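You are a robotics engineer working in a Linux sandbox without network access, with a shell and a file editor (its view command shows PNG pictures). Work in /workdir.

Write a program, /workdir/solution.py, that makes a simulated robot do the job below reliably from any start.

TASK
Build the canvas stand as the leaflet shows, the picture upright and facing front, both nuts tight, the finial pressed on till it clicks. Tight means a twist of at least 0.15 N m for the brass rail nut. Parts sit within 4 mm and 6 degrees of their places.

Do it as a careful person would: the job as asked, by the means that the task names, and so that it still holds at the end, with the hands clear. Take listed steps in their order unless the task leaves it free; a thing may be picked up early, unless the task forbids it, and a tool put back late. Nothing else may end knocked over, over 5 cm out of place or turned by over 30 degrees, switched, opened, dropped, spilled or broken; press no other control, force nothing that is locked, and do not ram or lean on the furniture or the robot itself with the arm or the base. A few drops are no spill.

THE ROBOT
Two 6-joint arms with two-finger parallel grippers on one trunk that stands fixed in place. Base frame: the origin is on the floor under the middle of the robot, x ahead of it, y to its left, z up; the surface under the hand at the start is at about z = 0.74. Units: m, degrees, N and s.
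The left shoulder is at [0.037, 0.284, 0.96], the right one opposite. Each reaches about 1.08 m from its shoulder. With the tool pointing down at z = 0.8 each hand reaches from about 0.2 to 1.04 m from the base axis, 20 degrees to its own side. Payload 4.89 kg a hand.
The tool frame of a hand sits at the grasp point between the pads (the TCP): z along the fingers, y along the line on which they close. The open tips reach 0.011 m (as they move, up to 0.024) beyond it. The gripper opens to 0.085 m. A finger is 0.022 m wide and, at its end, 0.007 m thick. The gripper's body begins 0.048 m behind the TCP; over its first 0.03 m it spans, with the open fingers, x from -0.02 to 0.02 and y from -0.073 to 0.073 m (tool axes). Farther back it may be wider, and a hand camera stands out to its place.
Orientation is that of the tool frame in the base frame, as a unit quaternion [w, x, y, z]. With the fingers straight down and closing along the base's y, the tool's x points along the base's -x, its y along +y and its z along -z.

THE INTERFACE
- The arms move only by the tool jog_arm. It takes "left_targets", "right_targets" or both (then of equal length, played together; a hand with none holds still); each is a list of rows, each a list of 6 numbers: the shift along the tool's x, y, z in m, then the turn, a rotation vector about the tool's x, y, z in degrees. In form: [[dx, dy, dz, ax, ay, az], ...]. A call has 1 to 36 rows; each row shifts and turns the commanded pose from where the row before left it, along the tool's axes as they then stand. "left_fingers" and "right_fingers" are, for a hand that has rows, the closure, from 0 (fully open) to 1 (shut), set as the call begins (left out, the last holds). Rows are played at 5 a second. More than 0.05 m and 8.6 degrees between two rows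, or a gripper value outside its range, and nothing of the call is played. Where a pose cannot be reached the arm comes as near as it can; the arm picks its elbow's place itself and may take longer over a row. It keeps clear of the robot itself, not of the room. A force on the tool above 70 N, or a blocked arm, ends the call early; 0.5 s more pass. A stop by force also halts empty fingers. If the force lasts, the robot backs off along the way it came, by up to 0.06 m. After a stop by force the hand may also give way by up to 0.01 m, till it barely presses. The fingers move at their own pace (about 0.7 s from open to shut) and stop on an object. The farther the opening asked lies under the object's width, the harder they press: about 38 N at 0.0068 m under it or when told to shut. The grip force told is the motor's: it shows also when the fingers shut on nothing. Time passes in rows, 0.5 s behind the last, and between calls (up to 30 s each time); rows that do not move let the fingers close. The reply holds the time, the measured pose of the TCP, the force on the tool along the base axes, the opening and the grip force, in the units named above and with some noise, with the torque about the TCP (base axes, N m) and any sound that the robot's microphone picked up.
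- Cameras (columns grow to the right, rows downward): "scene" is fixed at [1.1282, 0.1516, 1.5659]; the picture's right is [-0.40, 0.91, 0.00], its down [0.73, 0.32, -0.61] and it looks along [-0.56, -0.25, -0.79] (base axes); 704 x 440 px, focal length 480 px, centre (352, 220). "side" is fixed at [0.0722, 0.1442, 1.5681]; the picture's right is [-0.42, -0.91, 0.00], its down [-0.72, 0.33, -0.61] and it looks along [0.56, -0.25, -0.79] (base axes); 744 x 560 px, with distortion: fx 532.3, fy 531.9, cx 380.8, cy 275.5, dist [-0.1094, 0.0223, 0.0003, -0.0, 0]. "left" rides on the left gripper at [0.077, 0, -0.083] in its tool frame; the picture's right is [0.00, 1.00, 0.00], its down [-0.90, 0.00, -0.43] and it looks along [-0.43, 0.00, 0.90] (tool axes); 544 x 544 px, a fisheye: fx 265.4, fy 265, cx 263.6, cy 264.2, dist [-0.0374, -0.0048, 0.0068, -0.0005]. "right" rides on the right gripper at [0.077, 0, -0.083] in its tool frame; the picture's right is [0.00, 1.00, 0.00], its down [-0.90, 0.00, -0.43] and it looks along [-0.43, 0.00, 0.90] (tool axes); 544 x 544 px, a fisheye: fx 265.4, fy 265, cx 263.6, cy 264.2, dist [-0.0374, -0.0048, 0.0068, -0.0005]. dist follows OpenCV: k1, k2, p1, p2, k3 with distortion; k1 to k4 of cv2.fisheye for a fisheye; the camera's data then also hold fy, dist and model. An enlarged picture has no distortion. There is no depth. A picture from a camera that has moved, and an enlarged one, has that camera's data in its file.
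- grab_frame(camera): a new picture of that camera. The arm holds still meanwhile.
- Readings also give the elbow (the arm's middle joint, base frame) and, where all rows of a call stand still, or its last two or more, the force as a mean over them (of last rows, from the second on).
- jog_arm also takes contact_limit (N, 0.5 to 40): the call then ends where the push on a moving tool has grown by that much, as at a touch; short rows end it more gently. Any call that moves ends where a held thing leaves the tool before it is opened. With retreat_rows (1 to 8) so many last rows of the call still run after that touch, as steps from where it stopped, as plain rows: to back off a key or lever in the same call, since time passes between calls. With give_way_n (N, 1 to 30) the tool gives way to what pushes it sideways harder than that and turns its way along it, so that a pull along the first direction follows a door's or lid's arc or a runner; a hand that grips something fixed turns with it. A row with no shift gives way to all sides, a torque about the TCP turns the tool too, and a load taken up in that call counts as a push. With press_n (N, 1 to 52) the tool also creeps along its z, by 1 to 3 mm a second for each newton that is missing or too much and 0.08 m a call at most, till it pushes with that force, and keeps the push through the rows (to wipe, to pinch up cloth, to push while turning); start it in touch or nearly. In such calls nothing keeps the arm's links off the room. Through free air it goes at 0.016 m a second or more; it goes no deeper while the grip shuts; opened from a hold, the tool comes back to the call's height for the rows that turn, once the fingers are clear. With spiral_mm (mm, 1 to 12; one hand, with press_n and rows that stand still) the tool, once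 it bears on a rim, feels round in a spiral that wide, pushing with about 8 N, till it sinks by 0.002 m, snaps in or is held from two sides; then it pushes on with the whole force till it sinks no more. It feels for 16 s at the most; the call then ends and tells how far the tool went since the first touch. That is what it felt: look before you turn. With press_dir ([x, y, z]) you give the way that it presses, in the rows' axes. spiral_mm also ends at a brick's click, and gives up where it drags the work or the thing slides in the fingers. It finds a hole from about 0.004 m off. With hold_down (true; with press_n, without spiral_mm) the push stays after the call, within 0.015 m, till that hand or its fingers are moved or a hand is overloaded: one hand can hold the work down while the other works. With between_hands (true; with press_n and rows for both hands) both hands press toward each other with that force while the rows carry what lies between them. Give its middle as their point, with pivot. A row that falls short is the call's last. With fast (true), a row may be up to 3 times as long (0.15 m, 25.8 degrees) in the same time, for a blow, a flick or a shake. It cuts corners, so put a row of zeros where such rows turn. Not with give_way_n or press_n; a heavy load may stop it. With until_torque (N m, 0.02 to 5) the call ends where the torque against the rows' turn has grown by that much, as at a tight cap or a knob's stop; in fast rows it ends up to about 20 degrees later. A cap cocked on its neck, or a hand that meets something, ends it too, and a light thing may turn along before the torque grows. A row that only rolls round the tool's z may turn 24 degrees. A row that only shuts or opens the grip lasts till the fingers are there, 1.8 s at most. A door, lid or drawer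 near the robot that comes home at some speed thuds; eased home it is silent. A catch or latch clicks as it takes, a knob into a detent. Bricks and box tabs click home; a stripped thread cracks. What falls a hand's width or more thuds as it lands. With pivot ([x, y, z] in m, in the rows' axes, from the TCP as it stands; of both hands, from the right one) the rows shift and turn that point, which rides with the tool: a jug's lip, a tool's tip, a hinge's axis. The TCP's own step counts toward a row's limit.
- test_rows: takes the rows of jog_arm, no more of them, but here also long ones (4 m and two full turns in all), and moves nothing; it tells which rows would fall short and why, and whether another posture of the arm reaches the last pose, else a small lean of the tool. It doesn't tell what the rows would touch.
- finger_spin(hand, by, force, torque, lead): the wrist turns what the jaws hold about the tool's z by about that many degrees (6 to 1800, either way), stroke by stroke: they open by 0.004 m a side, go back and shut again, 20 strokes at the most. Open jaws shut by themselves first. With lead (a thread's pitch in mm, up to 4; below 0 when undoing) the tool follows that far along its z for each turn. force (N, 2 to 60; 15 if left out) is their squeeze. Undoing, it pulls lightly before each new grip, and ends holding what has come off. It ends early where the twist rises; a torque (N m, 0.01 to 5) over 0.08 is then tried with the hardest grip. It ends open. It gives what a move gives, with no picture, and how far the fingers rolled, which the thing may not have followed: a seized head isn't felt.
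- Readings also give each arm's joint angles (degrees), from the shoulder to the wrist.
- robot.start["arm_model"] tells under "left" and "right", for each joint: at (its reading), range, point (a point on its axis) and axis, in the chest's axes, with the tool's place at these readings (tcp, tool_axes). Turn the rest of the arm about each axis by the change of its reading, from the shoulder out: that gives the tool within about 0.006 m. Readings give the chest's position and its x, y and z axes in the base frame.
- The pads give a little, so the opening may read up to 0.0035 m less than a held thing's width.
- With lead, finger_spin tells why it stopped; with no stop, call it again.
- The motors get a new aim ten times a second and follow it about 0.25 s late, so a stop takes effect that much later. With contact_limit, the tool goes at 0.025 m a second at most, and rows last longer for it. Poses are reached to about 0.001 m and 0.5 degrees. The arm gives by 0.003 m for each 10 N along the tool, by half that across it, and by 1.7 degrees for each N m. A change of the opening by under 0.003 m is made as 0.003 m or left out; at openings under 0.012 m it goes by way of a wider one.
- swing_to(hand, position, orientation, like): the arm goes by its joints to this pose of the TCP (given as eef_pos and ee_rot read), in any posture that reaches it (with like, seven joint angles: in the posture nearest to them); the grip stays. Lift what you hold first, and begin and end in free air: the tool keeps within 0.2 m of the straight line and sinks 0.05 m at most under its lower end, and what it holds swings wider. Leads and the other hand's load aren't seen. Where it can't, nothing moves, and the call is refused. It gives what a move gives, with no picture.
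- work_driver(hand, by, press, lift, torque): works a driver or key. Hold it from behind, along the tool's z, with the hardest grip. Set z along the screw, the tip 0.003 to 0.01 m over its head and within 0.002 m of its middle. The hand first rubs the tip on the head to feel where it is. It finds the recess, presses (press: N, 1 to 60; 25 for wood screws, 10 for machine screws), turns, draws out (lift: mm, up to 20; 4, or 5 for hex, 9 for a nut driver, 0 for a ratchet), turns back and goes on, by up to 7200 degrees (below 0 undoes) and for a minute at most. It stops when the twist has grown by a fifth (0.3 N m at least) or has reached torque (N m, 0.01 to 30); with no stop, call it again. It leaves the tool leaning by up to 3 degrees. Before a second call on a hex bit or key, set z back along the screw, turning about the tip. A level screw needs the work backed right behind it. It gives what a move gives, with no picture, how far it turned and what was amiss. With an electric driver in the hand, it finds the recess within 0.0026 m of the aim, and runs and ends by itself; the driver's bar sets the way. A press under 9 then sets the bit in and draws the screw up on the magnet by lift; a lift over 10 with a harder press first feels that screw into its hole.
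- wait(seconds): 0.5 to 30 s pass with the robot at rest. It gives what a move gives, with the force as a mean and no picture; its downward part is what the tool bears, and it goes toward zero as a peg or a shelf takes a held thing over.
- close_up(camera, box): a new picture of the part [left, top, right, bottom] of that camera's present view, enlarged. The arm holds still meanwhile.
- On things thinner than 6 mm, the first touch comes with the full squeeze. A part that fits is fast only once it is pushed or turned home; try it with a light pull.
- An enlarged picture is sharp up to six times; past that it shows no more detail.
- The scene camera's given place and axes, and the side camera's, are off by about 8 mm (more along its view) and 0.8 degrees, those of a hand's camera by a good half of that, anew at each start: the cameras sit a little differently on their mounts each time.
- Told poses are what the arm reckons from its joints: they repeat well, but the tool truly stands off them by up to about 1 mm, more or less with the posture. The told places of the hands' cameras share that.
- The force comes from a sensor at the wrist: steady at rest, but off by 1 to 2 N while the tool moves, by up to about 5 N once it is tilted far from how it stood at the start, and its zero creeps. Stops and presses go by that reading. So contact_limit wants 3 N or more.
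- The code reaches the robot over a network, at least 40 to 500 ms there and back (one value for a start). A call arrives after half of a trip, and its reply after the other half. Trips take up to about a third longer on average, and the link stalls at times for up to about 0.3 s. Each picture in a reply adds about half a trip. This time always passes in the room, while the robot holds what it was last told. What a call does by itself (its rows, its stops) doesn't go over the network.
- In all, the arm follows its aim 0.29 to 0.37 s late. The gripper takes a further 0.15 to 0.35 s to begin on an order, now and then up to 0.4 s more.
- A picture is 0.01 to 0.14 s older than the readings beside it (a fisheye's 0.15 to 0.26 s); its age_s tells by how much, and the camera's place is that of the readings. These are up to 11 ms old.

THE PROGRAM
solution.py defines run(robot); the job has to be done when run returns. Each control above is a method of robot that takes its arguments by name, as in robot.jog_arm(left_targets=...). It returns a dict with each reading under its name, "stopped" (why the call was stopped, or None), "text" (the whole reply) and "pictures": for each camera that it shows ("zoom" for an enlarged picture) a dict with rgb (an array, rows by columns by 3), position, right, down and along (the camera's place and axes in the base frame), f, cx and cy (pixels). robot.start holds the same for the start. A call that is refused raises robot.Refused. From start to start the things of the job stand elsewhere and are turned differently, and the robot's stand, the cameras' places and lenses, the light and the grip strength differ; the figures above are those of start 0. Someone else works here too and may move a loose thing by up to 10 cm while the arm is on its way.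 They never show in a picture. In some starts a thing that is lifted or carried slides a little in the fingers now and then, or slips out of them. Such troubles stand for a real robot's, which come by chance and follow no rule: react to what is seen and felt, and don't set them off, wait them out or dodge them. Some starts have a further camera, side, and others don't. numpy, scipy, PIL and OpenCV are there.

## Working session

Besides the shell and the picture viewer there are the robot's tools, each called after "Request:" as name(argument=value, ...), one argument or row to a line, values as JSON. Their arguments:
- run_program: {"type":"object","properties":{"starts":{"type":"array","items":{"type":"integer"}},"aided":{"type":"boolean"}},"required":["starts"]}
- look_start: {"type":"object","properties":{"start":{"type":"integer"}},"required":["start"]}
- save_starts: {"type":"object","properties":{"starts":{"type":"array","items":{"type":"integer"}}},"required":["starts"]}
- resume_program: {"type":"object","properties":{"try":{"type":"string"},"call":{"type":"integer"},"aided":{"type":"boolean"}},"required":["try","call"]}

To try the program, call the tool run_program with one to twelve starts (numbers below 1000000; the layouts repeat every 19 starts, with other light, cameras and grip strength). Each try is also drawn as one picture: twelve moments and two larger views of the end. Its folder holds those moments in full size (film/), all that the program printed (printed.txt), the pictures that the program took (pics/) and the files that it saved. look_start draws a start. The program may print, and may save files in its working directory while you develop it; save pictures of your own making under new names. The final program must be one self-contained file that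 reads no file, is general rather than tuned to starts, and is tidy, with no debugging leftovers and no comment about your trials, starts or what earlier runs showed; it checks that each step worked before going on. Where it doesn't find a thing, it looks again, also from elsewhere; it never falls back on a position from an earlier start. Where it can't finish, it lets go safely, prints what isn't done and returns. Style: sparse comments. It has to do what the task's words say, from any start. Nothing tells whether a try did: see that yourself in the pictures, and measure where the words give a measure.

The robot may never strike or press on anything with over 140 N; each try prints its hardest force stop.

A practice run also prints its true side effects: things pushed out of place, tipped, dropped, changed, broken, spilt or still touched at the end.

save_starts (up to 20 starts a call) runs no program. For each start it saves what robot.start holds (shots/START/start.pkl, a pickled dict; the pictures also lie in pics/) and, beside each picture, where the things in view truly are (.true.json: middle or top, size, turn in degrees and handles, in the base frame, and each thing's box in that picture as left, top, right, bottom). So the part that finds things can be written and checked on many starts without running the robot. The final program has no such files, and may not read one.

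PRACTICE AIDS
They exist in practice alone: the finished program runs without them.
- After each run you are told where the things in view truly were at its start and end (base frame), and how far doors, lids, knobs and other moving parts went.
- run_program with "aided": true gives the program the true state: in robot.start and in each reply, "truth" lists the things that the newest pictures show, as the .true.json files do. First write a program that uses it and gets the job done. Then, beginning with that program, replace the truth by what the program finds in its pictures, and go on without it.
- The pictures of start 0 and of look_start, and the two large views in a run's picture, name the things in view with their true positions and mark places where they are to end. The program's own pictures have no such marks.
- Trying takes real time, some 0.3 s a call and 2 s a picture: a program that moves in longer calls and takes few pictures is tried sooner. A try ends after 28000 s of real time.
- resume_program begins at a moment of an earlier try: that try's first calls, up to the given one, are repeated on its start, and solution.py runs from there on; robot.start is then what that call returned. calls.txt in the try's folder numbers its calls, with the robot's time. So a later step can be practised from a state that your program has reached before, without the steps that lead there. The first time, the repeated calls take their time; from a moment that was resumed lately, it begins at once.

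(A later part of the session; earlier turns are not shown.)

```bash
cd /workdir; cat src/c_arm.py src/d_vision.py
```

```text
# The arms: kinematics, clearance, routes and moves

DOWN = np.diag([-1.0, 1, -1])
MOUNT = frame((76.8, 0, -83), heading(180, 64.5), -heading(0, 25.5))
JOINT_RANGE = np.array([[-55, 72], [-70, 105], [10, 158], [-58, 265], [12, 168], [-170, 170]])
JOINT_LEVER = np.array([12, 12, 8, 5, 5, 3])
LINK_RADII = np.array([62, 58, 62, 48, 42, 42, 42])


def gripper(width):
    """The hand's solids in the tool frame, the camera last."""
    w, tip, solids = width / 2, fingertip(width), []
    for s in (1, -1):
        solids += [box((-11, 11), (s * w, s * (w + 7)), (tip - 37.5, tip)),
                   box((-7.5, 7.5), (s * (w + 7), s * (w + 13.5)), (tip - 43, tip - 7))]
        root, heel, knee = (w + 7, tip - 43), (w + 26, tip - 49), (58, -65 - width / 4)
        for a, b, wide, thick in ((root, heel, 13.5, 7), (heel, knee, 13.5, 9), (knee, (30, -92), 13.5, 9),
                                  (root, (13, -80), 19.5, 7)):
            a, b = np.array([(0, s * a[0], a[1]), (0, s * b[0], b[1])])
            solids.append(box((-wide, wide), (-thick, thick), (-3, norm(b - a) + 3), frame(a, b - a, np.cross(b - a, X))))
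    return solids + [box((-21, 21), (-23, 23), (-88, -48)), box((-21, 21), (-44, 44), (-112, -71)),
                     rod(-205 * Z, -102 * Z, 40), box((-58, -25), (-19, 19), (-124, -82)),
                     box((28, 72), (-13, 13), (-130, -106)), box((65, 103), (-14, 14), (-117, -82))]


@lru_cache(64)
def gripper_balls(width):
    """Balls that fill the hand, with a reserve everywhere but at the fingers' ends."""
    return np.concatenate([s.balls() + [0, 0, 0, 3 * (s.T[2, 3] < -20)] for s in gripper(width)])


class Arm(Body):
    def __init__(self, cell, name, side):
        super().__init__(SAME)
        self.cell, self.name, self.side = cell, name, side
        self.lens = Body(MOUNT, self)
        self.fisheye = cell.robot.start['pictures'][name]
        self.held, self.grasp, self.source, self.trim = None, None, None, SAME
        self.base = np.array([60.0, 420 * side, 960])
        self.read(cell.robot.start)
        self.rest = np.array([-35.0, 0, 75, 75, 90, 0])

    def read(self, reply):
        w, x, y, z = reply[self.name + '_ee_rot']
        self.T = shift(*np.multiply(reply[self.name + '_eef_pos'], 1000))
        self.T[:3, :3] = Rotation.from_quat([x, y, z, w]).as_matrix()
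        self.T = self.T @ self.trim
        self.q = np.delete(reply[self.name + '_joint angles'], 2)
        self.width = reply[self.name + '_gripper_width'] * 1000
        self.squeeze = reply[self.name + '_grasp_force']
        self.force = np.array(reply[self.name + '_ft_force'])

    def posture(self, q):
        """The tool poses and the ends of the links for rows of joint angles."""
        q, s = np.atleast_2d(q), self.side
        pan = about(2, -s * q[:, 0])
        out = s * pan[:, :, 1]
        elbow = self.base + 425 * (pan @ about(1, q[:, 1]))[:, :, 2]
        wrist = elbow + 392 * (pan @ about(1, q[:, 1] + q[:, 2]))[:, :, 2]
        F = pan @ about(1, q[:, 1] + q[:, 2] - q[:, 3])
        knuckle = wrist - 134 * out
        hand = knuckle + 100 * F[:, :, 0]
        T = np.tile(SAME, (len(q), 1, 1))
        T[:, :3, :3] = F @ about(0, s * (q[:, 4] - 90)) @ about(2, s * q[:, 5]) @ DOWN
        z = T[:, :3, 2]
        T[:, :3, 3] = hand + 242 * z
        links = [(self.base - 165 * out, self.base + out), (self.base - 138 * out, elbow - 138 * out),
                 (elbow - 165 * out, elbow + 15 * out), (elbow, wrist), (wrist + 25 * out, knuckle),
                 (knuckle - 25 * F[:, :, 0], hand), (hand - 30 * z, hand + 40 * z)]
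        return T, np.moveaxis(np.array(links), 2, 0)

    def solve(self, T):
        """Rows of joint angles for tool poses, NaN where there are none."""
        T, s = np.reshape(T, (-1, 4, 4)), self.side
        hand = T[:, :3, 3] - 242 * T[:, :3, 2] - self.base
        with np.errstate(invalid='ignore'):
            pan = np.degrees(np.arctan2(hand[:, 1], hand[:, 0]) + np.arcsin(s * 134 / norm(hand[:, :2], axis=1)))
            back = about(2, -pan)
            R, hand = back @ T[:, :3, :3] @ DOWN, (back @ hand[:, :, None])[:, :, 0]
            pitch = np.arctan2(R[:, 0, 2], R[:, 2, 2])
            x, z = hand[:, 0] - 100 * np.cos(pitch), hand[:, 2] + 100 * np.sin(pitch)
            bend = np.arccos((x ** 2 + z ** 2 - 425 ** 2 - 392 ** 2) / (2 * 425 * 392))
            lean = np.arctan2(x, z) - np.arctan2(392 * np.sin(bend), 425 + 392 * np.cos(bend))
            q = np.c_[-s * pan, np.degrees(np.c_[lean, bend, lean + bend - pitch,
                                                 np.pi / 2 - s * np.arcsin(np.clip(R[:, 1, 2], -1, 1)),
                                                 s * np.arctan2(R[:, 1, 0], R[:, 1, 1])])]
            q[:, 3] = (q[:, 3] + 77) % 360 - 77
            q[~((q >= JOINT_RANGE[:, 0]) & (q <= JOINT_RANGE[:, 1])).all(1)] = np.nan
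        return q

    def solids(self, q=None, width=None):
        T, links = self.posture(self.q if q is None else q)
        rods = [rod(a - 0.7 * r * unit(b - a), b + 0.7 * r * unit(b - a), r) for (a, b), r in zip(links[0], LINK_RADII)]
        return rods + [s.at(self.T if q is None else T[0]) for s in gripper(self.width if width is None else width)]

    def bulk(self, q=None):
        """What the other arm has to keep out of."""
        load = self.held.solids(self.posture(self.q if q is None else q)[0][0] @ self.held.T) if self.held else []
        return [Solid(s.T, s.half + 22, s.round) for s in self.solids(q) + load]

    def outline(self):
        """Balls that fill the hand and what it holds."""
        balls = gripper_balls(round(self.width))
        if self.held:
            load = self.held.shape.balls
            return np.r_[balls, np.c_[carry(self.held.T, load[:, :3]), load[:, 3]]]
        return balls

    def room(self, q, balls, solids):
        """The gap to the solids, less a reserve for the links; far below zero for rows without a posture."""
        q = np.atleast_2d(q)
        gaps, ok = np.full(len(q), -99.0), np.isfinite(q).all(1)
        if not ok.any():
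            return gaps
        T, links = self.posture(q[ok])
        hand = balls[:, :3] @ T[:, :3, :3].transpose(0, 2, 1) + T[:, None, :3, 3]
        spots = [(k, t) for k, n in enumerate((0, 10, 5, 12, 6, 5, 4)) for t in np.linspace(0.2 * (k == 1), 1, n)]
        k, t = np.array(spots).T
        k = k.astype(int)
        arm = links[:, k, 0] + t[:, None] * (links[:, k, 1] - links[:, k, 0])
        gap = clearance(solids, np.concatenate([hand, arm], 1), np.r_[balls[:, 3], LINK_RADII[k] + 10])
        for k in range(4):
            a, d = links[:, k, :1], links[:, k, 1:] - links[:, k, :1]
            rel = hand[:, ::3] - a
            rel -= d * np.clip((rel * d).sum(2, keepdims=True) / (d * d).sum(2, keepdims=True), 0, 1)
            gap = np.minimum(gap, (norm(rel, axis=2) - balls[::3, 3]).min(1) - LINK_RADII[k] - 30)
        gaps[ok] = gap
        return gaps

    def effort(self, q):
        """Grows near the ends of the joints' ranges."""
        spare = np.minimum(q - JOINT_RANGE[:, 0], JOINT_RANGE[:, 1] - q)
        return (np.maximum(1 - spare / 18, 0) ** 2).sum(-1)

    def route(self, goal, margin=20):
        balls, solids = self.outline(), self.cell.obstacles(self.held) + self.cell.other(self).bulk()
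        ends = np.array([self.q, goal])
        slack = self.room(ends, balls, solids)

        def free(q):
            away = norm((q[:, None] - ends) * JOINT_LEVER, axis=2)
            return self.room(q, balls, solids) >= np.minimum((slack - 2 + 0.08 * away).min(1), margin)

        def between(a, b):
            return np.linspace(a, b, 2 + int(norm((b - a) * JOINT_LEVER) / 12))

        lifted = self.solve([moved(T, up * Z) @ shift(0, 0, -back) for T in self.posture(ends)[0]
                             for up in (0, 50, 130, 250) for back in (0, 60, 150) if up or back])
        rng = np.random.default_rng(0)
        for count in (0, 30, 150):
            mix = rng.dirichlet((0.6, 0.6, 0.6), count) @ np.r_[ends, [self.rest]]
            nodes = np.r_[lifted, [self.rest], np.clip(mix + rng.normal(0, 18, mix.shape), *JOINT_RANGE.T)]
            nodes = np.r_[ends, nodes[free(nodes)]]
            p = self.posture(nodes)[0][:, :3, 3]
            steps = np.abs(nodes[:, None] - nodes)
            cost = np.maximum(norm(p[:, None] - p, axis=2) / 42, steps.max(2) / 8) + steps.sum(2) / 60 + 1.5
            proven = set()
            for _ in range(60 + 2 * count):
                before = shortest_path(cost, indices=1, return_predecessors=True)[1]
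                if before[0] < 0:
                    break
                path = [0]
                while path[-1] != 1:
                    path.append(before[path[-1]])
                for i, j in zip(path, path[1:]):
                    if (i, j) not in proven and not free(between(nodes[i], nodes[j])).all():
                        cost[i, j] = cost[j, i] = 0
                        break
                    proven.add((i, j))
                else:
                    return [between(nodes[i], nodes[j]) for i, j in zip(path, path[1:])]
        raise Trouble('no free way for the %s arm' % self.name)

    def call(self, tool, **arguments):
        reply = self.cell.call(tool, **arguments)
        if self.held and reply['stopped'] and 'contact_limit' not in arguments:
            self.cell.call('wait', seconds=0.5)
        if self.held and (self.width < self.grasp.width - 4.5 or self.squeeze < 4):
            self.held.put(self.held.pose, self.cell.table)
            self.held = None
            raise Slipped('the part left the fingers')
        return reply

    def play(self, poses, **options):
        """Goes through the poses, a row each, and tells whether it was stopped."""
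        rows = [(offset(a, b) * np.repeat([0.001, 1], 3)).tolist() for a, b in zip([self.T] + poses, poses)]
        return any(self.call('jog_arm', **{self.name + '_targets': rows[i:i + 36]}, **options)['stopped']
                   for i in range(0, len(rows), 36))

    def line(self, goal, step=25, settle=0, **options):
        v = offset(self.T, goal)
        count = int(np.ceil(max(norm(v[:3]) / step, norm(v[3:]) / min(7, step / 2), 1)))
        return self.play([self.T @ twist(v * k / count) for k in range(1, count + 1)] + [goal] * settle, **options)

    def nudge(self, v, step=25, **options):
        return self.line(moved(self.T, v), step, **options)

    def travel(self, q, settle=2):
        if not np.isfinite(q).all():
            raise Trouble('a place is beyond the %s arm' % self.name)
        for _ in range(3):
            if np.abs(self.q - q).max() < 1:
                return
            poses = [self.T]
            for leg in self.route(q):
                fine = self.posture(np.linspace(leg[0], leg[-1], 2 * len(leg)))[0]
                for T, ahead in zip(fine, fine[1:]):
                    v = offset(poses[-1], ahead)
                    if norm(v[:3]) > 46 or norm(v[3:]) > 8.3:
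                        poses.append(T)
                poses += [fine[-1]] * 2
            self.play(poses[1:] + poses[-1:] * (settle - 1))
            if norm(self.force) > 17:
                reached = np.argmin([norm(offset(self.T, T)) for T in poses])
                self.line(poses[max(reached - 3, 0)])
                raise Trouble('the %s arm met something on its way' % self.name)
        if np.abs(self.q - q).max() > 3:
            raise Trouble('the %s arm did not get where it was sent' % self.name)

    def window(self, points):
        """The box of the fisheye picture whose enlargement shows the points."""
        p = carry(inv(self.lens.pose), points)
        xy = np.clip(p[:, :2] / np.maximum(p[:, 2:], 0.3 * norm(p[:, :2], axis=1, keepdims=True)), -1.4, 1.4)
        half = np.clip(np.ptp(xy, axis=0).max() / 2, 0.18, 1.1)
        middle = np.clip((xy.min(0) + xy.max(0)) / 2, half - 1.4, 1.4 - half)
        corners, c = middle + half * np.array([[[-1, -1], [-1, 1], [1, -1], [1, 1]]]), self.fisheye
        K = np.array([[c['f'], 0, c['cx']], [0, c['fy'], c['cy']], [0, 0, 1]])
        u, v = cv2.fisheye.distortPoints(corners, K, np.array(c['dist'], float))[0].T
        edges = u[:2].max(), v[::2].max(), u[2:].min(), v[1::2].min()
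        return [int(np.clip(e, 0, size)) for e, size in zip(edges, 2 * c['rgb'].shape[1::-1])]

    def fingers(self, width):
        closure = float(np.clip(1 - width / 85.5, 0, 1))
        self.call('jog_arm', **{self.name + '_targets': [[0] * 6], self.name + '_fingers': closure})
# Vision: the parts' edges are matched to enlarged pictures of the hand cameras

COOL = -0.05
Match = namedtuple('Match', 'points across miss weight good')
Score = namedtuple('Score', 'share worst count')


def facing(edges, eye):
    """Which edge samples show from the eye, given in the part's frame; also for rows of eyes."""
    far = norm(eye - edges[:, :3].mean(0), axis=-1, keepdims=True)
    f1, f2 = (eye @ n.T - (n * edges[:, :3]).sum(1) for n in (edges[:, 6:9], edges[:, 9:12]))
    return np.where(edges[:, 12] > 0, (f1 > 0) != (f2 > 0), np.maximum(f1, f2) > 0.15 * far)


def hidden(eye, points, solids, grow):
    out = np.zeros(len(points), bool)
    if len(points):
        middle = points.mean(0)
        spread, ray = norm(points - middle, axis=1).max(), middle - eye
        for solid in solids:
            rel = solid.T[:3, 3] - eye
            if norm(rel - ray * np.clip(rel @ ray / (ray @ ray), 0, 1)) < spread + norm(solid.half) + 2:
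                out |= solid.hides(eye, points, grow)
    return out


class View:
    def __init__(self, arm, picture, tools, hands):
        """tools maps each arm to its tool pose at that moment, and hands lists the robot's solids."""
        self.arm, self.tools, self.hands = arm, tools, hands
        self.told = frame(np.multiply(picture['position'], 1000), picture['along'], picture['down']) @ inv(MOUNT)
        tools[arm].T = self.told
        self.f, self.centre = picture['f'], np.array([picture['cx'], picture['cy']]) - 0.5
        self.rgb = cv2.GaussianBlur(np.asarray(picture['rgb'], np.float32), (0, 0), 1.0)
        self.size = np.array(self.rgb.shape[1::-1])
        self.slopes = [cv2.Sobel(self.rgb, cv2.CV_32F, *d, scale=1 / 8) for d in ((1, 0), (0, 1))]
        self.faint = 0.8 + 2.2 * np.median(norm(self.slopes[0][::3, ::3], axis=2))

    @property
    def camera(self):
        return self.tools[self.arm].T @ self.arm.lens.T

    def project(self, points):
        p = carry(inv(self.camera), points)
        return self.centre + self.f * p[..., :2] / np.maximum(p[..., 2:], 1e-3)

    def inside(self, uv, border=0):
        return ((uv >= border) & (uv <= self.size - 1 - border)).all(-1)

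    def sample(self, image, points, outside=0):
        uv = self.project(points)
        u, v = np.moveaxis(np.clip(uv + 0.5, 0, self.size - 1).astype(int), -1, 0)
        return np.where(self.inside(uv).T, image[v, u].T, outside).T

    def warmth(self):
        r, b = self.rgb[..., 0], self.rgb[..., 2]
        return (r - b) / (r + b + 10)

    def visible(self, thing, around):
        T, eye = thing.chain(self.tools)[-1][1], self.camera[:3, 3]
        edges = thing.shape.edges[facing(thing.shape.edges, carry(inv(T), eye))]
        edges = edges[self.inside(self.project(carry(T, edges[:, :3])), 6)]
        points = carry(T, edges[:, :3])
        others = [s for t in around if t is not thing for s in t.solids(t.chain(self.tools)[-1][1])]
        return edges[~(hidden(eye, points, thing.solids(T), -0.6) | hidden(eye, points, others, 0.3)
                       | hidden(eye, points, self.hands, 1.5))]

    def match(self, T, edges, reach):
        """For each edge sample, the nearest like edge in the picture within reach."""
        points = carry(T, edges[:, :3])
        along = edges[:, 3:6] @ T[:3, :3].T
        across = unit(np.cross(points - self.camera[:3, 3], along))
        uv = self.project(points)
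        tangent = unit(self.project(points + 0.1 * along) - uv)
        normal = tangent[:, ::-1] * [1, -1]
        scale = 10 * ((self.project(points + 0.1 * across) - uv) * normal).sum(1)
        span = np.maximum(reach * np.abs(scale), 2.5)[:, None]
        pitch = np.maximum(span / 16, 0.5)
        steps = np.arange(-17, 18) * pitch
        grid = (uv[:, None] + steps[..., None] * normal[:, None]).astype(np.float32)
        gx, gy = (sum(cv2.remap(g, grid + k * tangent[:, None].astype(np.float32), None, cv2.INTER_LINEAR)
                      for k in (-1.5, 0, 1.5)) / 3 for g in self.slopes)
        nx, ny = normal.T[:, :, None, None]
        strength, skew = norm(gx * nx + gy * ny, axis=2), norm(gy * nx - gx * ny, axis=2)
        a, b, c = strength[:, :-2], strength[:, 1:-1], strength[:, 2:]
        steps = steps[:, 1:-1]
        peak = (b >= a) & (b > c) & (b > self.faint) & (b > 1.6 * skew[:, 1:-1]) & (np.abs(steps) <= span)
        appeal = peak * np.sqrt(np.minimum(b, 12 * self.faint)) * np.exp(-1.2 * (steps / span) ** 2)
        best = np.arange(len(edges)), appeal.argmax(1)
        a, b, c, found = a[best], b[best], c[best], peak[best]
        miss = (steps[best] + 0.5 * pitch[:, 0] * (a - c) / np.minimum(a - 2 * b + c, -1e-6)) * found / scale
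        weight = found * np.minimum(b / (3 * self.faint), 1) / (0.3 ** 2 + (0.6 / scale) ** 2)
        return Match(points, across, miss, weight, found & (np.abs(miss) < np.hypot(0.5, 1.0 / scale)))

    def prepare(self, known):
        """Maps the distance to the edges, by direction, that the known things don't account for."""
        gx, gy = self.slopes
        xx, yy, xy = (gx * gx).sum(2), (gy * gy).sum(2), (gx * gy).sum(2)
        angle, strength = 0.5 * np.arctan2(2 * xy, xx - yy), np.sqrt(np.hypot(xx - yy, 2 * xy))
        parts = [np.int16(40 * strength * f(angle)) for f in (np.cos, np.sin)]
        edges = cv2.Canny(*parts, 50 * self.faint, 80 * self.faint, L2gradient=True)
        self.covered, eye = np.zeros(edges.shape, np.uint8), self.camera[:3, 3]
        covers = list(self.hands)
        for thing in known:
            T = thing.chain(self.tools)[-1][1]
            covers += thing.solids(T)[thing.shape.name == 'foot':]
            shown = self.visible(thing, ())
            ends = [self.project(carry(T, shown[:, :3] + s * shown[:, 3:6])) for s in (-5, 5)]
            cv2.polylines(edges, list(np.stack(ends, 1).round().astype(np.int32)), False, 0, 5)
        for solid in covers:
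            if ((solid.corners() - eye) @ self.camera[:3, 2]).min() > 8:
                corners = np.clip(self.project(solid.corners()), -9999, 9999).round().astype(np.int32)
                cv2.fillConvexPoly(self.covered, cv2.convexHull(corners), 1)
        self.covered = cv2.dilate(self.covered, np.ones((3, 3))) > 0
        self.warm = cv2.dilate(np.uint8((self.warmth() > COOL) & ~self.covered), np.ones((3, 3)))
        sector = np.degrees(angle) + 90
        self.field = np.array([cv2.distanceTransform(
            np.uint8((edges == 0) | self.covered | (np.abs((sector - 22.5 * k + 90) % 180 - 90) > 20)), cv2.DIST_L2, 3)
            for k in range(8)])
        self.field[:, self.covered] = -1

    def rate(self, edges, poses, tolerance):
        """For each pose, about the share of the edges that the picture bears out."""
        edges, M = edges.astype(np.float32), (inv(self.camera) @ poses)[:, :3].astype(np.float32)
        p, t = M[:, :, :3] @ edges[:, :3].T + M[:, :, 3:], M[:, :, :3] @ edges[:, 3:6].T
        depth = np.maximum(p[:, 2], 1)
        x, y = p[:, 0] / depth, p[:, 1] / depth
        sector = np.rint(np.arctan2(t[:, 1] - y * t[:, 2], t[:, 0] - x * t[:, 2]) * (8 / np.pi)).astype(np.int32) % 8
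        u, v = (np.rint(c + self.f * w).astype(np.int32) for c, w in zip(self.centre.tolist(), (x, y)))
        gap = self.field[sector, np.clip(v, 0, self.size[1] - 1), np.clip(u, 0, self.size[0] - 1)]
        unknown = (gap < 0) | (u < 0) | (v < 0) | (u >= self.size[0]) | (v >= self.size[1])
        worth = np.where(unknown, 0.2, np.maximum(1 - gap * depth / (self.f * tolerance), 0))
        shown = facing(edges, -(M[:, None, :, 3] @ M[:, :, :3])[:, 0])
        return (worth * shown).sum(1) / (np.maximum(shown.sum(1), 0.7 * (edges[:, 12] == 0).sum()) + 1)

    def best(self, edges, poses, tolerance, keep):
        rating = np.concatenate([self.rate(edges, poses[i:i + 1000], tolerance) for i in range(0, len(poses), 1000)])
        order = np.argsort(-rating)[:keep]
        return poses[order], rating[order]

    def search(self, shape, rest, spots, pitch):
        """The likeliest poses, with their ratings, of a part that lies like rest on one of the spots."""
        upward = np.maximum(shape.edges[:, 6:9] @ rest[2, :3], shape.edges[:, 9:12] @ rest[2, :3])
        edges = shape.edges[(upward > 0.3) | (shape.edges[:, 12] > 0)]
        core = carry(rest, shape.balls[shape.balls[:, 3] > 0, :3])
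        core = core[np.linspace(0, len(core) - 1, min(len(core), 12)).astype(int)]
        middle = carry(rest, shape.middle)
        spots = spots[self.inside(self.project(spots + middle))]
        steps = 1 if not shape.spins and abs(rest[2, 2]) > 0.99 else 4 * int(np.clip(shape.radius / pitch, 6, 45))
        poses = []
        for yaw in np.arange(steps) * 360 / steps:
            R, places = turn(0, 0, yaw), spots
            if shape.warm:
                misses = np.zeros(len(places))
                for point in carry(R, core):
                    misses += 1 - self.sample(self.warm, places + point, 0.5)
                    keep = misses <= 0.25 * len(core)
                    places, misses = places[keep], misses[keep]
            if len(places):
                tried = moved(np.tile(R @ rest, (len(places), 1, 1)), places)
                poses.append(self.best(edges[:40 if shape.spins else 150], tried, 2 * pitch, 5000 // steps)[0])
        return list(zip(*self.best(edges, np.concatenate(poses), 1.3 * pitch, 300))) if poses else []


class Knob:
    """Lets a fit move a body about a pivot; sigma holds the likely shifts and turns along the pivot's axes."""

    def __init__(self, body, sigma, pivot=SAME, start=None):
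        self.body, self.sigma, self.pivot = body, np.maximum(sigma, 1e-3), pivot
        self.start = body.T if start is None else start

    def value(self):
        return offset(self.start @ self.pivot, self.body.T @ self.pivot)

    def add(self, v):
        self.body.T = self.body.T @ self.pivot @ twist(v) @ inv(self.pivot)


def lying(thing, play=8, lift=0.5, tilt=0.1):
    """The knob of a part on a level top."""
    T, middle = thing.T, carry(thing.T, thing.shape.middle)
    spin = 0 if not thing.shape.spins and abs(T[2, 2]) > 0.9 else np.degrees(play / thing.shape.radius)
    up = thing.up
    axis = np.cross(T[:3, :3] @ up, Z)
    level = shift(*middle[:2], thing.level) @ turn(*np.degrees(axis)) @ shift(*-middle) @ T
    return Knob(thing, [play, play, lift, tilt, tilt, spin], inv(T) @ shift(*middle), level)


def spot(views, knob, known, span=3):
    """The place of the knob's thing, roughly, where it may be too far off for a fit."""
    thing, rng = knob.body, np.random.default_rng(0)
    for view in views:
        view.prepare(known)
    edges, T = thing.shape.edges[:250], thing.T
    for scale, tolerance in ((span, 6), (span / 4, 3)):
        tried = T @ knob.pivot @ twist(rng.uniform(-scale, scale, (2000, 6)) * knob.sigma) @ inv(knob.pivot)
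        parents = [thing.chain(v.tools)[-2][1] for v in views]
        T = tried[np.argmax(sum(v.rate(edges, P @ tried, tolerance) for v, P in zip(views, parents)))]
    return T


def fit(views, things, knobs, around, reaches=(4, 3, 2, 1.3, 0.9, 0.9)):
    """Turns the knobs till the things' edges lie on the pictures' edges, and scores each thing."""
    columns = {k.body: (slice(6 * i, 6 * i + 6), k) for i, k in enumerate(knobs)}
    sigma = np.concatenate([k.sigma for k in knobs])
    for n, reach in enumerate(reaches):
        if n % 3 == 0:
            shown = [(v, t, v.visible(t, around)) for v in views for t in things]
        blocks = []
        for view, thing, edges in shown:
            if len(edges) < 3:
                continue
            m = view.match(thing.chain(view.tools)[-1][1], edges, reach)
            J = np.zeros((len(edges), len(sigma)))
            for sign, body in ((1, thing), (-1, view.arm.lens)):
                for link, T in body.chain(view.tools):
                    if link in columns:
                        F = T @ columns[link][1].pivot
                        spin = np.radians(np.cross(m.points - F[:3, 3], m.across))
                        J[:, columns[link][0]] += sign * np.c_[m.across @ F[:3, :3], spin @ F[:3, :3]]
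            blocks.append((J, m.miss, m.weight, m.good, np.full(len(J), things.index(thing))))
        if not blocks:
            return {thing: Score(0, 0, 0) for thing in things}
        J, miss, weight, good, owner = map(np.concatenate, zip(*blocks))
        prior, change = np.concatenate([k.value() for k in knobs]), np.zeros(len(sigma))
        for width in (0.7, 0.5, 0.4, 0.3, 0.3):
            w = weight / (1 + ((miss - J @ change) / (width * max(reach, 1.5))) ** 2) ** 2
            change = np.linalg.solve(J.T @ (J * w[:, None]) + np.diag(sigma ** -2), J.T @ (w * miss) - prior / sigma ** 2)
        for where, knob in columns.values():
            knob.add(change[where])
    scores = {}
    for i, thing in enumerate(things):
        mine, worst = owner == i, 1.0
        if thing in columns and (columns[thing][1].sigma > 1.4).any():
            where, knob = columns[thing]
            A = (J[mine, where] * knob.sigma / knob.sigma[:3].max())[:, knob.sigma > 1.4]
            worst = eigh(A[good[mine]].T @ A[good[mine]], A.T @ A + 0.3 * np.eye(A.shape[1]), eigvals_only=True)[0]
        scores[thing] = Score(good[mine].sum() / (mine.sum() + 8), worst, good[mine].sum())
    return scores


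def sure(score):
    return score.share > 0.5 and score.count > 18


def refit(views, knobs, around, starts=()):
    """Fits the first knob's thing from where it is, and, unless that is plainly right, from other starts too."""
    knob, thing = knobs[0], knobs[0].body
    begin, results = [k.body.T for k in knobs], []
    leaps = [thing.T @ knob.pivot @ twist(s * v) @ inv(knob.pivot) for v in np.diag(knob.sigma)[knob.sigma > 1.4] for s in (2, -2)]
    for n, start in enumerate([thing.T, *starts, *leaps]):
        for k, T in zip(knobs, [start] + begin[1:]):
            k.body.T = T
        score = fit(views, [thing], knobs, around)[thing]
        results.append((score.share + 0.3 * min(score.worst, 0.5) + 0.05 * (n == 0), score, [k.body.T for k in knobs]))
        if score.share > 0.7 and score.worst > 0.5:
            break
    _, score, ends = max(results, key=lambda r: r[0])
    for k, T in zip(knobs, ends if sure(score) else begin):
        k.body.T = T
    return score
```

```bash
cd /workdir; cat src/e_cell.py src/f_plan.py
```

```text
# The work place: what is known to be where, and how it is found

ROBOT = [box((-150, 180), (-600, 600), (0, 790)), rod((0, 0, 700), (0, 0, 1800), 70), box((-900, -260), (-2000, 2000), (0, 3000))]
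LOOSE = ('canvas', 'ledge', 'mast', 'rail', 'upright', 'upright', 'clamp', 'pot', 'nut', 'nut', 'finial', 'peg', 'peg')
WORK_AREA = box((170, 1100), (-600, 500), (-1, 1))


def patch(centre, half):
    return np.array([centre + half * heading(a) for a in range(0, 360, 45)])


def grid(area, pitch):
    xs, ys = (np.arange(-h, h + 0.1, pitch) for h in area.half[:2])
    return carry(area.T, np.stack(np.meshgrid(xs, ys, [0.0]), -1).reshape(-1, 3))


def overhead(ways, tools):
    return 4 * (1 - ways[:, 2])


class Cell:
    def __init__(self, robot):
        self.robot = robot
        self.arms = [Arm(self, 'left', 1), Arm(self, 'right', -1)]
        self.table, self.things, self.foot, self.mat = Body(shift(0, 0, 740)), [], None, WORK_AREA
        self.slack, self.snaps = [3, 3, 3, 0.5, 0.5, 0.5], 0
        self.clutter = [box((330, 1600), (-1200, 1200), (0, 280)), box((200, 1600), (-1200, 1200), (0, 195))]

    def call(self, tool, **arguments):
        try:
            reply = getattr(self.robot, tool)(**arguments)
        except self.robot.Refused as refusal:
            raise Trouble('the robot refused a call: %s' % refusal)
        self.snaps += 'heard' in reply['text'] and 'snap' in reply['text']
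        if tool != 'close_up':
            for arm in self.arms:
                arm.read(reply)
        return reply

    def other(self, arm):
        return self.arms[arm is self.arms[0]]

    def top(self, sink=0):
        return box((-2000, 2000), (-2000, 2000), (-500, -sink), self.table.T)

    def standing(self, *skip):
        return (ROBOT + [s.at(self.table.T) for s in self.clutter]
                + [s for t in self.things if t not in skip for s in t.solids()])

    def obstacles(self, *skip):
        return [self.top()] + self.standing(*skip)

    def look(self, *targets):
        """A picture for each pair of an arm and points."""
        tools, views = {arm: Body(arm.T) for arm in self.arms}, []
        for arm, points in targets:
            picture = self.call('close_up', camera=arm.name, box=arm.window(points))['pictures']['zoom']
            views.append(View(arm, picture, tools, arm.solids()[7:-2] + self.other(arm).solids()))
            arm.trim, arm.T = arm.trim @ inv(arm.T) @ tools[arm].T, tools[arm].T
        return views

    def vantage(self, arms, points, ranges, wish, ignore=(), beside=(), aim=14):
        """The arm and the posture from which a camera sees the points best.

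        wish prices the directions and tool poses; beside lists postures of the other arm, which else is at rest.
        """
        az, el, roll, far = np.array(list(itertools.product(
            range(0, 360, 20), (10, 22, 35, 50, 65, 78, 89), range(0, 360, 30), ranges))).T
        ahead = about(2, az) @ about(1, -90 - el)
        ways, cameras = -ahead[:, :, 2], np.tile(SAME, (len(az), 1, 1))
        cameras[:, :3, :3] = ahead @ about(2, roll) @ turn(-aim, 0, 0)[:3, :3]
        cameras[:, :3, 3] = points.mean(0) + far[:, None] * ways
        screens = [s for t in self.things if t not in ignore for s in t.solids()]
        found = []
        for arm in arms:
            tools = cameras @ inv(arm.lens.T)
            q, other = arm.solve(tools), self.other(arm)
            postures = list(beside) or [other.rest]
            cost = wish(ways, tools) + arm.effort(q) + np.abs(q - arm.q).max(1) / 150 + np.abs(far / ranges[0] - 1)
            order = np.argsort(cost)[:min(np.isfinite(cost).sum(), 1200)]
            balls, solids, here = arm.outline(), self.obstacles() + [s for p in postures for s in other.bulk(p)], []
            hiding = screens + other.solids(postures[0])
            for batch in np.array_split(order, len(order) // 60 + 1):
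                for i in batch[arm.room(q[batch], balls, solids) > 24]:
                    if not here or cost[i] < min(here)[0]:
                        here.append((cost[i] + 4 * hidden(cameras[i, :3, 3], points, hiding, 1).mean(), i))
                if here and cost[batch[-1]] >= min(here)[0]:
                    break
            found += [(c, arm, q[i]) for c, i in sorted(here)[:1]]
        if not found:
            raise Trouble('no place to look from')
        return min(found, key=lambda f: f[0])[1:]

    def make_way(self, arm, postures):
        """Sends the other arm to rest if it is near any of the arm's postures."""
        other = self.other(arm)
        if arm.room(postures, arm.outline(), other.bulk()).min() < 20:
            other.travel(other.rest)

    def go(self, arm, q, settle=2):
        self.make_way(arm, q)
        try:
            arm.travel(q, settle)
        except Slipped:
            raise
        except Trouble:
            self.other(arm).travel(self.other(arm).rest)
            arm.travel(q, settle)

    def inspect(self, points, ranges, wish=overhead, arms=None, **options):
        arm, q = self.vantage(arms or [a for a in self.arms if not a.held], points, ranges, wish, **options)
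        self.go(arm, q, 3)
        return self.look((arm, points))[0]

    def locate(self, shape, views, area, known, rests=None, pitch=4):
        """The best match for a part in the views, as a thing with its score."""
        spots, rated, solids = grid(area.at(self.table.T), pitch), [], [s for t in known for s in t.solids()]
        for view in views:
            view.prepare(known)
            for rest in rests or shape.rests[:1]:
                rated += view.search(shape, rest, spots, pitch)
        tried, results = [], []
        for pose, _ in sorted(rated, key=lambda r: -r[1]):
            marks = carry(pose, [shape.middle + shape.radius / 3 * e for e in (Z, -Z, Y)[:2 + (shape.spins == 1)]])
            if any(norm(marks - m, axis=1).max() < 3 * pitch for m in tried):
                continue
            tried.append(marks)
            if clearance(solids, carry(pose, shape.balls[None, :, :3]), shape.balls[:, 3])[0] < -2 * pitch:
                continue
            thing = Thing(shape, inv(self.table.T) @ pose, self.table)
            near = [v for v in views if v.inside(v.project(thing.middle), 10)]
            slack = [Knob(v.tools[v.arm], self.slack, start=v.told) for v in near]
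            score = fit(near, [thing], [lying(thing)] + slack, known, pitch * np.array([1.2, 0.8, 0.5, 0.3, 0.25]))[thing]
            for knob in slack:
                knob.body.T = knob.start
            results.append((thing, score))
            if len(results) == 6:
                break
        return max(results, key=lambda r: r[1].share + 1.5 * min(r[1].worst, 0.4), default=(None, Score(0, 0, 0)))

    def find_landmarks(self):
        for x, y in ((620, -60), (500, -250), (750, -200), (500, 200), (800, 200)):
            view = self.inspect(patch(np.array([x, y, 740]), 400), (640, 580, 700), aim=18)
            foot, score = self.locate(SHAPES['foot'], [view], WORK_AREA, [], pitch=6)
            if score.share < 0.55:
                continue
            view = self.inspect(patch(foot.middle, 620), (640, 580, 700), aim=18)
            near = box((-300, 300), (-300, 300), (-1, 1), shift(*foot.T[:3, 3]))
            leaflet, score = self.locate(SHAPES['leaflet'], [view], near, [foot], pitch=8)
            if score.share > 0.45 and score.worst > 0.3 and score.count > 90:
                self.foot, self.things = foot, [foot, leaflet]
                self.clutter[0] = box((-230, 300), (110, 350), (0, 270), leaflet.T)
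                return view
        raise Trouble('the foot and the leaflet were not found')

    def calibrate(self):
        """Finds how the hand cameras sit, and the table's height, from views of the foot."""
        foot, views, knobs = self.foot, [], []
        points = carry(foot.pose, foot.shape.corners)
        for arm in self.arms:
            before = []
            for height in (1, 1, 0.7, 0.7, 0.7):
                def wish(ways, tools):
                    alike = [np.exp(((tools[:, :3, :3] * T[:3, :3]).sum((1, 2)) - 3) / 1.2) for T in before]
                    return 6 * np.abs(ways[:, 2] - height) + 4 * sum(alike)

                view = self.inspect(points, (330, 400, 470), wish, [arm], ignore=[foot])
                before.append(arm.T)
                knob = Knob(view.tools[arm], [6, 6, 6, 0.5, 0.5, 0.5])
                seen = foot.parent.pose @ spot([view], Knob(foot, [8, 8, 0, 0, 0, 0.7]), [])
                view.tools[arm].T = foot.pose @ inv(seen) @ view.tools[arm].T
                if fit([view], [foot], [knob], self.things, (6, 4, 3, 2, 1.3, 1))[foot].share > 0.5:
                    views.append(view)
                    knobs.append(knob)
            if sum(v.arm is arm for v in views) < 3:
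                raise Trouble('the %s camera could not be calibrated' % arm.name)
        self.slack = np.array([0.5, 0.5, 0.5, 0.06, 0.06, 0.06])
        for knob in knobs:
            knob.sigma = self.slack
        knobs += [Knob(arm.lens, [4, 4, 4, 0.5, 0.5, 0.5]) for arm in self.arms]
        knobs += [Knob(self.table, [0, 0, 3, 0, 0, 0]), lying(foot, 10, 0, 0)]
        fit(views, [foot], knobs, self.things, (2, 2, 1.5, 1, 1, 0.9))

    def find_mat(self, view):
        """The blue mat round the foot. Off it, the table is taken to be cluttered."""
        pitch, area = 5, box((100, 1200), (-650, 550), (-1, 1))
        points = grid(area.at(self.table.T), pitch).reshape(-1, int(2 * area.half[0] / pitch) + 1, 3)
        r, g, b = np.moveaxis(view.rgb, 2, 0)
        blue = np.uint8(view.sample((view.warmth() < COOL) & (g > r + 0.2 * (b - r)) & (b > g), points))
        blue = cv2.morphologyEx(blue, cv2.MORPH_OPEN, np.ones((3, 3)))
        count, labels = cv2.connectedComponents(cv2.dilate(blue | (self.foot.solids()[0].distance(points) < 9), np.ones((9, 9))))
        nearest = norm(points - self.foot.middle, axis=2).argmin()
        T = self.things[1].T
        inside = carry(inv(T), points[(labels == labels.flat[nearest]) & (blue > 0)])
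        inside = np.r_[inside, carry(inv(T) @ self.foot.T, self.foot.shape.corners)]
        (x0, y0, _), (x1, y1, _) = np.percentile(inside, (0.1, 99.9), 0)
        self.mat = box((x0, x1), (y0, min(y1, -96)), (-1, 1), T)

    def missing(self):
        names = list(LOOSE)
        for thing in self.things:
            if thing.shape.name in names:
                names.remove(thing.shape.name)
        return names

    def gather(self, views, area, tumbled=False):
        """Adds the missing parts that the views show."""
        failed = set()
        for name in self.missing():
            if name in failed:
                continue
            shape = SHAPES[name]
            thing, score = self.locate(shape, views, area, self.things, shape.rests if tumbled else None)
            if score.share > 0.55 and score.worst > 0.3 and score.count > 20:
                self.things.append(thing)
                if name == 'canvas' and not any(t.shape.name == 'block' for t in self.things):
                    self.things.append(Thing(SHAPES['block'], thing.T @ shift(0, 0, -8), self.table))
            else:
                failed.add(name)

    def sweep(self, tumbled=False):
        """Looks over the whole mat for the missing parts, from above and then from the sides."""
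        area = Solid(self.mat.T, self.mat.half + [70, 30, 0], False)
        count = int(area.half[0] // 130) + 1
        for way, half in ((Z, 225), (heading(90, 55), 260), (heading(180, 60), 260), (heading(45, 70), 200)):
            if self.missing():
                self.gather([self.inspect(patch(carry(self.table.T @ area.T, (x, 0, 0)), half), (470, 420, 530),
                                          lambda ways, tools: 4 * (1 - ways @ way), aim=18)
                             for x in np.linspace(-1, 1, count) * (area.half[0] - 170)], area, tumbled or way is not Z)

    def survey(self):
        for arm in self.arms:
            arm.nudge(max(1130 - arm.T[2, 3], 0) * Z, 45)
        overview = self.find_landmarks()
        self.calibrate()
        leaflet = self.things[1]
        fit([overview], [leaflet], [lying(leaflet)], self.things, (12, 8, 5, 3, 2))
        self.find_mat(overview)
        canvas, score = self.locate(SHAPES['canvas'], [overview], self.mat, self.things)
        if score.share > 0.5:
            self.things += [canvas, Thing(SHAPES['block'], canvas.T @ shift(0, 0, -8), self.table)]
        self.sweep()
        self.fence()

    def fence(self):
        """Off the mat there may be other work: low near it, and tall farther out."""
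        T, reach = self.mat.T, self.mat.half + [60, 30, 0]
        parts = [carry(inv(self.table.T @ T) @ t.pose, t.shape.corners) for t in self.things if t.shape.name in LOOSE]
        points = np.concatenate([[reach, -reach]] + [p + s * np.array([45, 25, 0]) for p in parts for s in (1, -1)])
        (x0, _, _), (x1, y, _) = points.min(0), points.max(0)
        self.clutter[1:] = [box((x0 - 600, x0), (-900, 900), (0, 70), T), box((x1, x1 + 600), (-900, 900), (0, 70), T),
                            box((-900, 900), (y, y + 900), (0, 110), T), box((x0 - 900, x0 - 130), (-900, 900), (0, 270), T)]
# Where the parts belong, and how the hands can get them there

HOVER, LIFT, OPENING, SKEWS = 22, 55, 8, (0, 8, -8, 13, -13, 18, -18)
Move = namedtuple('Move', 'cost arm part spin grip skew stop')


def skewed(tools, widths, skew):
    """The tool poses leant sideways, which reaches farther; the fingers square the part as they shut."""
    tips = tools[:, :3, 3] + 22 * tools[:, :3, 2]
    R = twist(np.c_[0 * tips, skew * np.cross(Z, tools[:, :3, 1])])
    return moved(R @ moved(tools, -tips), tips + np.outer(widths / 2 + 11, Z) * abs(np.radians(skew)))


class Seat:
    """A part's place on the foot.

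    The part goes in along way, in its own axes, and meets a rim at each of the distances from home in rims.
    anchors pairs the seats that guide it with points at which they do; play is how it may sit, as for a knob.
    It is pushed with touch (N) on its way in, and with push at the end; let go, it sinks and tips forward by sag.
    """

    def __init__(self, foot, name, nominal, rims, anchors=(), way=-Z, play=(1, 1, 1, 1.5, 1.5, 1.5), touch=6, push=10, sag=(0, 0)):
        self.foot, self.shape, self.nominal, self.rims, self.anchors = foot, SHAPES[name], nominal, rims, anchors
        self.way, self.play, self.touch, self.push, self.part = way, np.array(play, float), touch, push, None
        self.sag = twist((0, 0, -sag[0], sag[1], 0, 0))
        half = {'ledge': SPAN, 'rail': SPAN, 'canvas': 55}.get(name, 0)
        self.tips = [(x, 0, 37 * (name == 'peg')) for x in {-half, half}]

    @property
    def pose(self):
        nominal = self.foot.pose @ self.nominal
        rows, misses = [0.01 * np.eye(6)], [np.zeros(6)]
        for guide, point in self.anchors:
            stray = inv(nominal) @ guide.part.pose @ inv(guide.nominal) @ self.nominal if guide else SAME
            rows.append(np.c_[np.eye(3), np.radians(np.cross(np.eye(3), point)).T])
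            misses.append(carry(stray, point) - point)
        return nominal @ twist(np.linalg.lstsq(np.concatenate(rows), np.concatenate(misses), rcond=None)[0])

    @property
    def inward(self):
        return self.pose[:3, :3] @ self.way

    def before(self, distance):
        return moved(self.pose, -distance * self.inward)

    @property
    def hover(self):
        """Where the part waits to be measured. The canvas keeps off the rail that it will lean on."""
        return self.before(self.rims[0] + HOVER) @ shift(0, -18 * (self.shape.name == 'canvas'), 0)

    def distance(self, part):
        return (self.pose[:3, 3] - part.pose[:3, 3]) @ self.inward

    def knob(self, part, scale=1):
        return Knob(part, scale * self.play, start=inv(part.parent.pose) @ self.pose @ self.sag)

    def holds(self, part, reach=2.6):
        """Whether the part is home."""
        v = offset(self.pose @ self.sag, part.pose)
        return np.abs(v[:3]).max() < reach and norm(v[3:5 + bool(self.shape.spins)]) < 5.5


def leaflet_steps(foot):
    """The seats in the leaflet's order."""
    def level(x, y, z):
        return BEAM @ shift(x, y, z - MORTISE)

    def along(guide, *heights, x=0):
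        return [(guide, (x + dx, 0, z)) for z in heights for dx in (-5, 5)]

    sides, standing = (-SPAN, SPAN), (0.25, 0.25, 0.6, 0.6, 0.6, 0.6)
    uprights = [Seat(foot, 'upright', level(x, 0, 0), [MORTISE], play=standing) for x in sides]
    pegs = [Seat(foot, 'peg', u.nominal @ frame((0, -25, PEG_LEVEL), Y, Z), [19], along(u, 18, 32), Z,
                 (0.4, 0.4, 1, 1.5, 1.5, 0), 3, 3) for u in uprights]
    ledge, rail = (Seat(foot, name, level(0, 0, z), rims, [a for u, x in zip(uprights, sides) for a in along(u, 0, rims[-1], x=x)],
                        touch=touch, push=touch, sag=sag) for name, z, rims, touch, sag in (
        ('ledge', LEDGE_LEVEL, [150, 125], 4, (0.4, 3)), ('rail', RAIL_LEVEL, [25], 6, (-0.3, 0))))
    nuts = [Seat(foot, 'nut', level(x, 0, RAIL_LEVEL + 14), [11], along(u, -50, 11), play=(0.4, 0.4, 1, 1, 1, 0), touch=4, push=4)
            for u, x in zip(uprights, sides)]
    mast = Seat(foot, 'mast', level(0, 0, 0), [RAIL_LEVEL + 14, LEDGE_LEVEL + 16, MORTISE],
                along(None, MORTISE) + along(rail, RAIL_LEVEL + 7), play=standing, push=15)
    canvas = Seat(foot, 'canvas', level(0, -22.8, LEDGE_LEVEL + 16), [8], along(ledge, 0) + along(rail, 116),
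                  play=(2, 2, 1, 1.5, 1, 1.5), touch=4, push=3)
    clamp = Seat(foot, 'clamp', level(0, 0, CLAMP_LEVEL), [42, 32], along(mast, 0, 32), touch=4, push=3, sag=(2.2, -0.8))
    pot = Seat(foot, 'pot', shift(0, -56.1, PLATE), [8], play=(1.5, 1.5, 1, 1, 1, 0), touch=4, push=3)
    finial = Seat(foot, 'finial', level(0, 0, MAST_LEVEL), [10], along(mast, -50, 10), play=(0.4, 0.4, 1, 1.5, 1.5, 0), push=22)
    return uprights + pegs + [ledge, rail] + nuts + [mast, canvas, clamp, pot, finial]


class Planner(Cell):
    def access(self, arm, part, tools, widths, out, reach):
        """The cost of each tool pose on the part: open fingers come along the tool, shut ones go along out."""
        stops = [(moved(tools, d * out), 0) for d in np.linspace(0, reach, 2 + int(reach // 30))]
        stops += [(tools @ shift(0, 0, -d), OPENING) for d in (0, 20, 45, 70)]
        q = arm.solve(np.array([T for T, _ in stops])).reshape(len(stops), -1, 6)
        cost = np.where(np.abs(q - q[0]).max((0, 2)) < 60, arm.effort(q).max(0), np.inf)
        other, gaps = self.other(arm), np.full(len(tools), 30.0)
        solids = self.standing(part) + other.bulk(other.rest)[:7]
        for width in set(widths):
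            balls = gripper_balls(width)
            lowest = (tools[:, 2, :3] @ balls[:, :3].T - balls[:, 3]).min(1) + tools[:, 2, 3] - self.table.T[2, 3]
            cost[(widths == width) & (lowest < 0)] = np.inf
            for k, (_, extra) in enumerate(stops):
                alive = np.flatnonzero((widths == width) & np.isfinite(cost) & (gaps > 1))
                if len(alive):
                    gaps[alive] = np.minimum(gaps[alive], arm.room(q[k, alive], gripper_balls(width + extra), solids + [self.top(12)]))
        return np.where(gaps > 1, cost + 3 / np.maximum(gaps, 1), np.inf)

    def grip_costs(self, arm, part, poses, grips, out=Z, reach=LIFT):
        """A row of costs for each of the part's poses."""
        tools = (np.array(poses)[:, None] @ np.array([g.T for g in grips])).reshape(-1, 4, 4)
        widths = np.tile([g.width for g in grips], len(poses))
        _, first, back = np.unique(np.c_[tools.reshape(-1, 16), widths].round(2) + 0.0, True, True, axis=0)
        return self.access(arm, part, tools[first], widths[first], out, reach)[back].reshape(len(poses), -1)

    def skew_costs(self, arm, part, skew):
        """The costs of the grips on a lying part, leant so; both fingers have to get at its sides."""
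        widths = np.array([g.width for g in part.shape.grips])
        tools = skewed(part.pose @ np.array([g.T for g in part.shape.grips]), widths, skew)
        bite = np.zeros(len(tools))
        for side in (1, -1) * bool(skew):
            tips = [np.einsum('nij,nj->ni', tools[:, :3], [(x, side * (w / 2 - 1), 23.5, 1) for w in widths]) for x in (-9, 9)]
            bite[np.min([s.distance(p) for s in part.solids() for p in tips], 0) > 0] = np.inf
        return self.access(arm, part, tools, widths, Z, LIFT) + abs(skew) / 3 + bite

    def stops(self, part):
        """Poses in which the part can be laid down on the mat, the roomiest first."""
        shape, rng = part.shape, np.random.default_rng(0)
        places = grid(Solid(self.table.T @ self.mat.T, self.mat.half - [20, 20, 0], False), 15)
        count = 3000
        poses = moved(twist(np.pad(rng.uniform(0, 360, (count, 1)), ((0, 0), (5, 0)))) @ rng.choice(shape.rests[:shape.firm], count),
                      rng.choice(places, count) * [1, 1, 0] + self.table.T[:3, 3])
        points = shape.balls[:, :3] @ poses[:, :3, :3].transpose(0, 2, 1) + poses[:, None, :3, 3]
        mat = Solid(self.table.T @ self.mat.T, self.mat.half + [0, 0, 500], False)
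        gaps = np.minimum(clearance(self.standing(part), points, shape.balls[:, 3], 50), 15 - mat.distance(points).max(1))
        return poses[np.argsort(-gaps - rng.uniform(0, 15, count))][np.sort(-gaps) < -12]

    def plan(self, seat, parts, shunned):
        """The next move toward the seat: straight there, or to a stop from where a better grip is to be had."""
        shape, grips = seat.shape, seat.shape.grips
        steps = shape.spins or 24
        spins = [turn(0, 0, 360 * k / steps) for k in range(steps)]
        prices = {arm: np.array([g.cost + 2 * shunned.count((arm, id(g))) for g in grips]) for arm in self.arms}
        askew = np.array([np.inf if shape.name in ('nut', 'finial') and g.T[2, 2] > -0.99 else 0 for g in grips])
        ends = {arm: prices[arm] + askew + self.grip_costs(arm, None, [seat.pose], grips, -seat.inward, seat.rims[0] + HOVER)[0]
                for arm in self.arms}
        if not np.isfinite(list(ends.values())).any():
            raise Trouble('no hand gets to the place of the %s' % shape.name)

        def cheapest(part, poses, others):
            """For each pose, the cheapest grip there, counting each arm's costs for the grips elsewhere."""
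            best = [Move(np.inf, *[None] * 6)] * len(poses)
            for arm, other in others.items():
                usable = np.flatnonzero(np.isfinite(other))
                if len(usable):
                    costs = self.grip_costs(arm, part, [T @ s for T in poses for s in spins], [grips[i] for i in usable])
                    for n, table in enumerate(costs.reshape(len(poses), steps, -1) + other[usable]):
                        k, i = np.unravel_index(table.argmin(), table.shape)
                        if table[k, i] < best[n].cost:
                            best[n] = Move(table[k, i], arm, part, spins[k], grips[usable[i]], 0, None)
            return best

        best = min((cheapest(part, [part.pose], ends)[0] for part in parts), key=lambda m: m.cost)
        for part in parts:
            if best.cost < 4:
                break
            starts = {arm: np.array([self.skew_costs(arm, part, skew) for skew in SKEWS]) for arm in self.arms}
            firsts = {arm: starts[arm].min(0) + 0.3 * prices[arm] for arm in self.arms}
            stops = self.stops(part) if np.isfinite(list(firsts.values())).any() else []
            for n in range(0, min(len(stops), 400), 20):
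                if n >= 60 and best.arm:
                    break
                batch = stops[n:n + 20]
                for stop, there, on in zip(batch, cheapest(part, batch, firsts), cheapest(part, batch, ends)):
                    if there.cost + on.cost + 2 < best.cost:
                        column = [g is there.grip for g in grips].index(True)
                        best = there._replace(cost=there.cost + on.cost + 2, spin=SAME, stop=stop @ there.spin,
                                              skew=SKEWS[starts[there.arm][:, column].argmin()])
        if not best.arm:
            raise Trouble('no grip gets the %s to its place' % shape.name)
        return best
```

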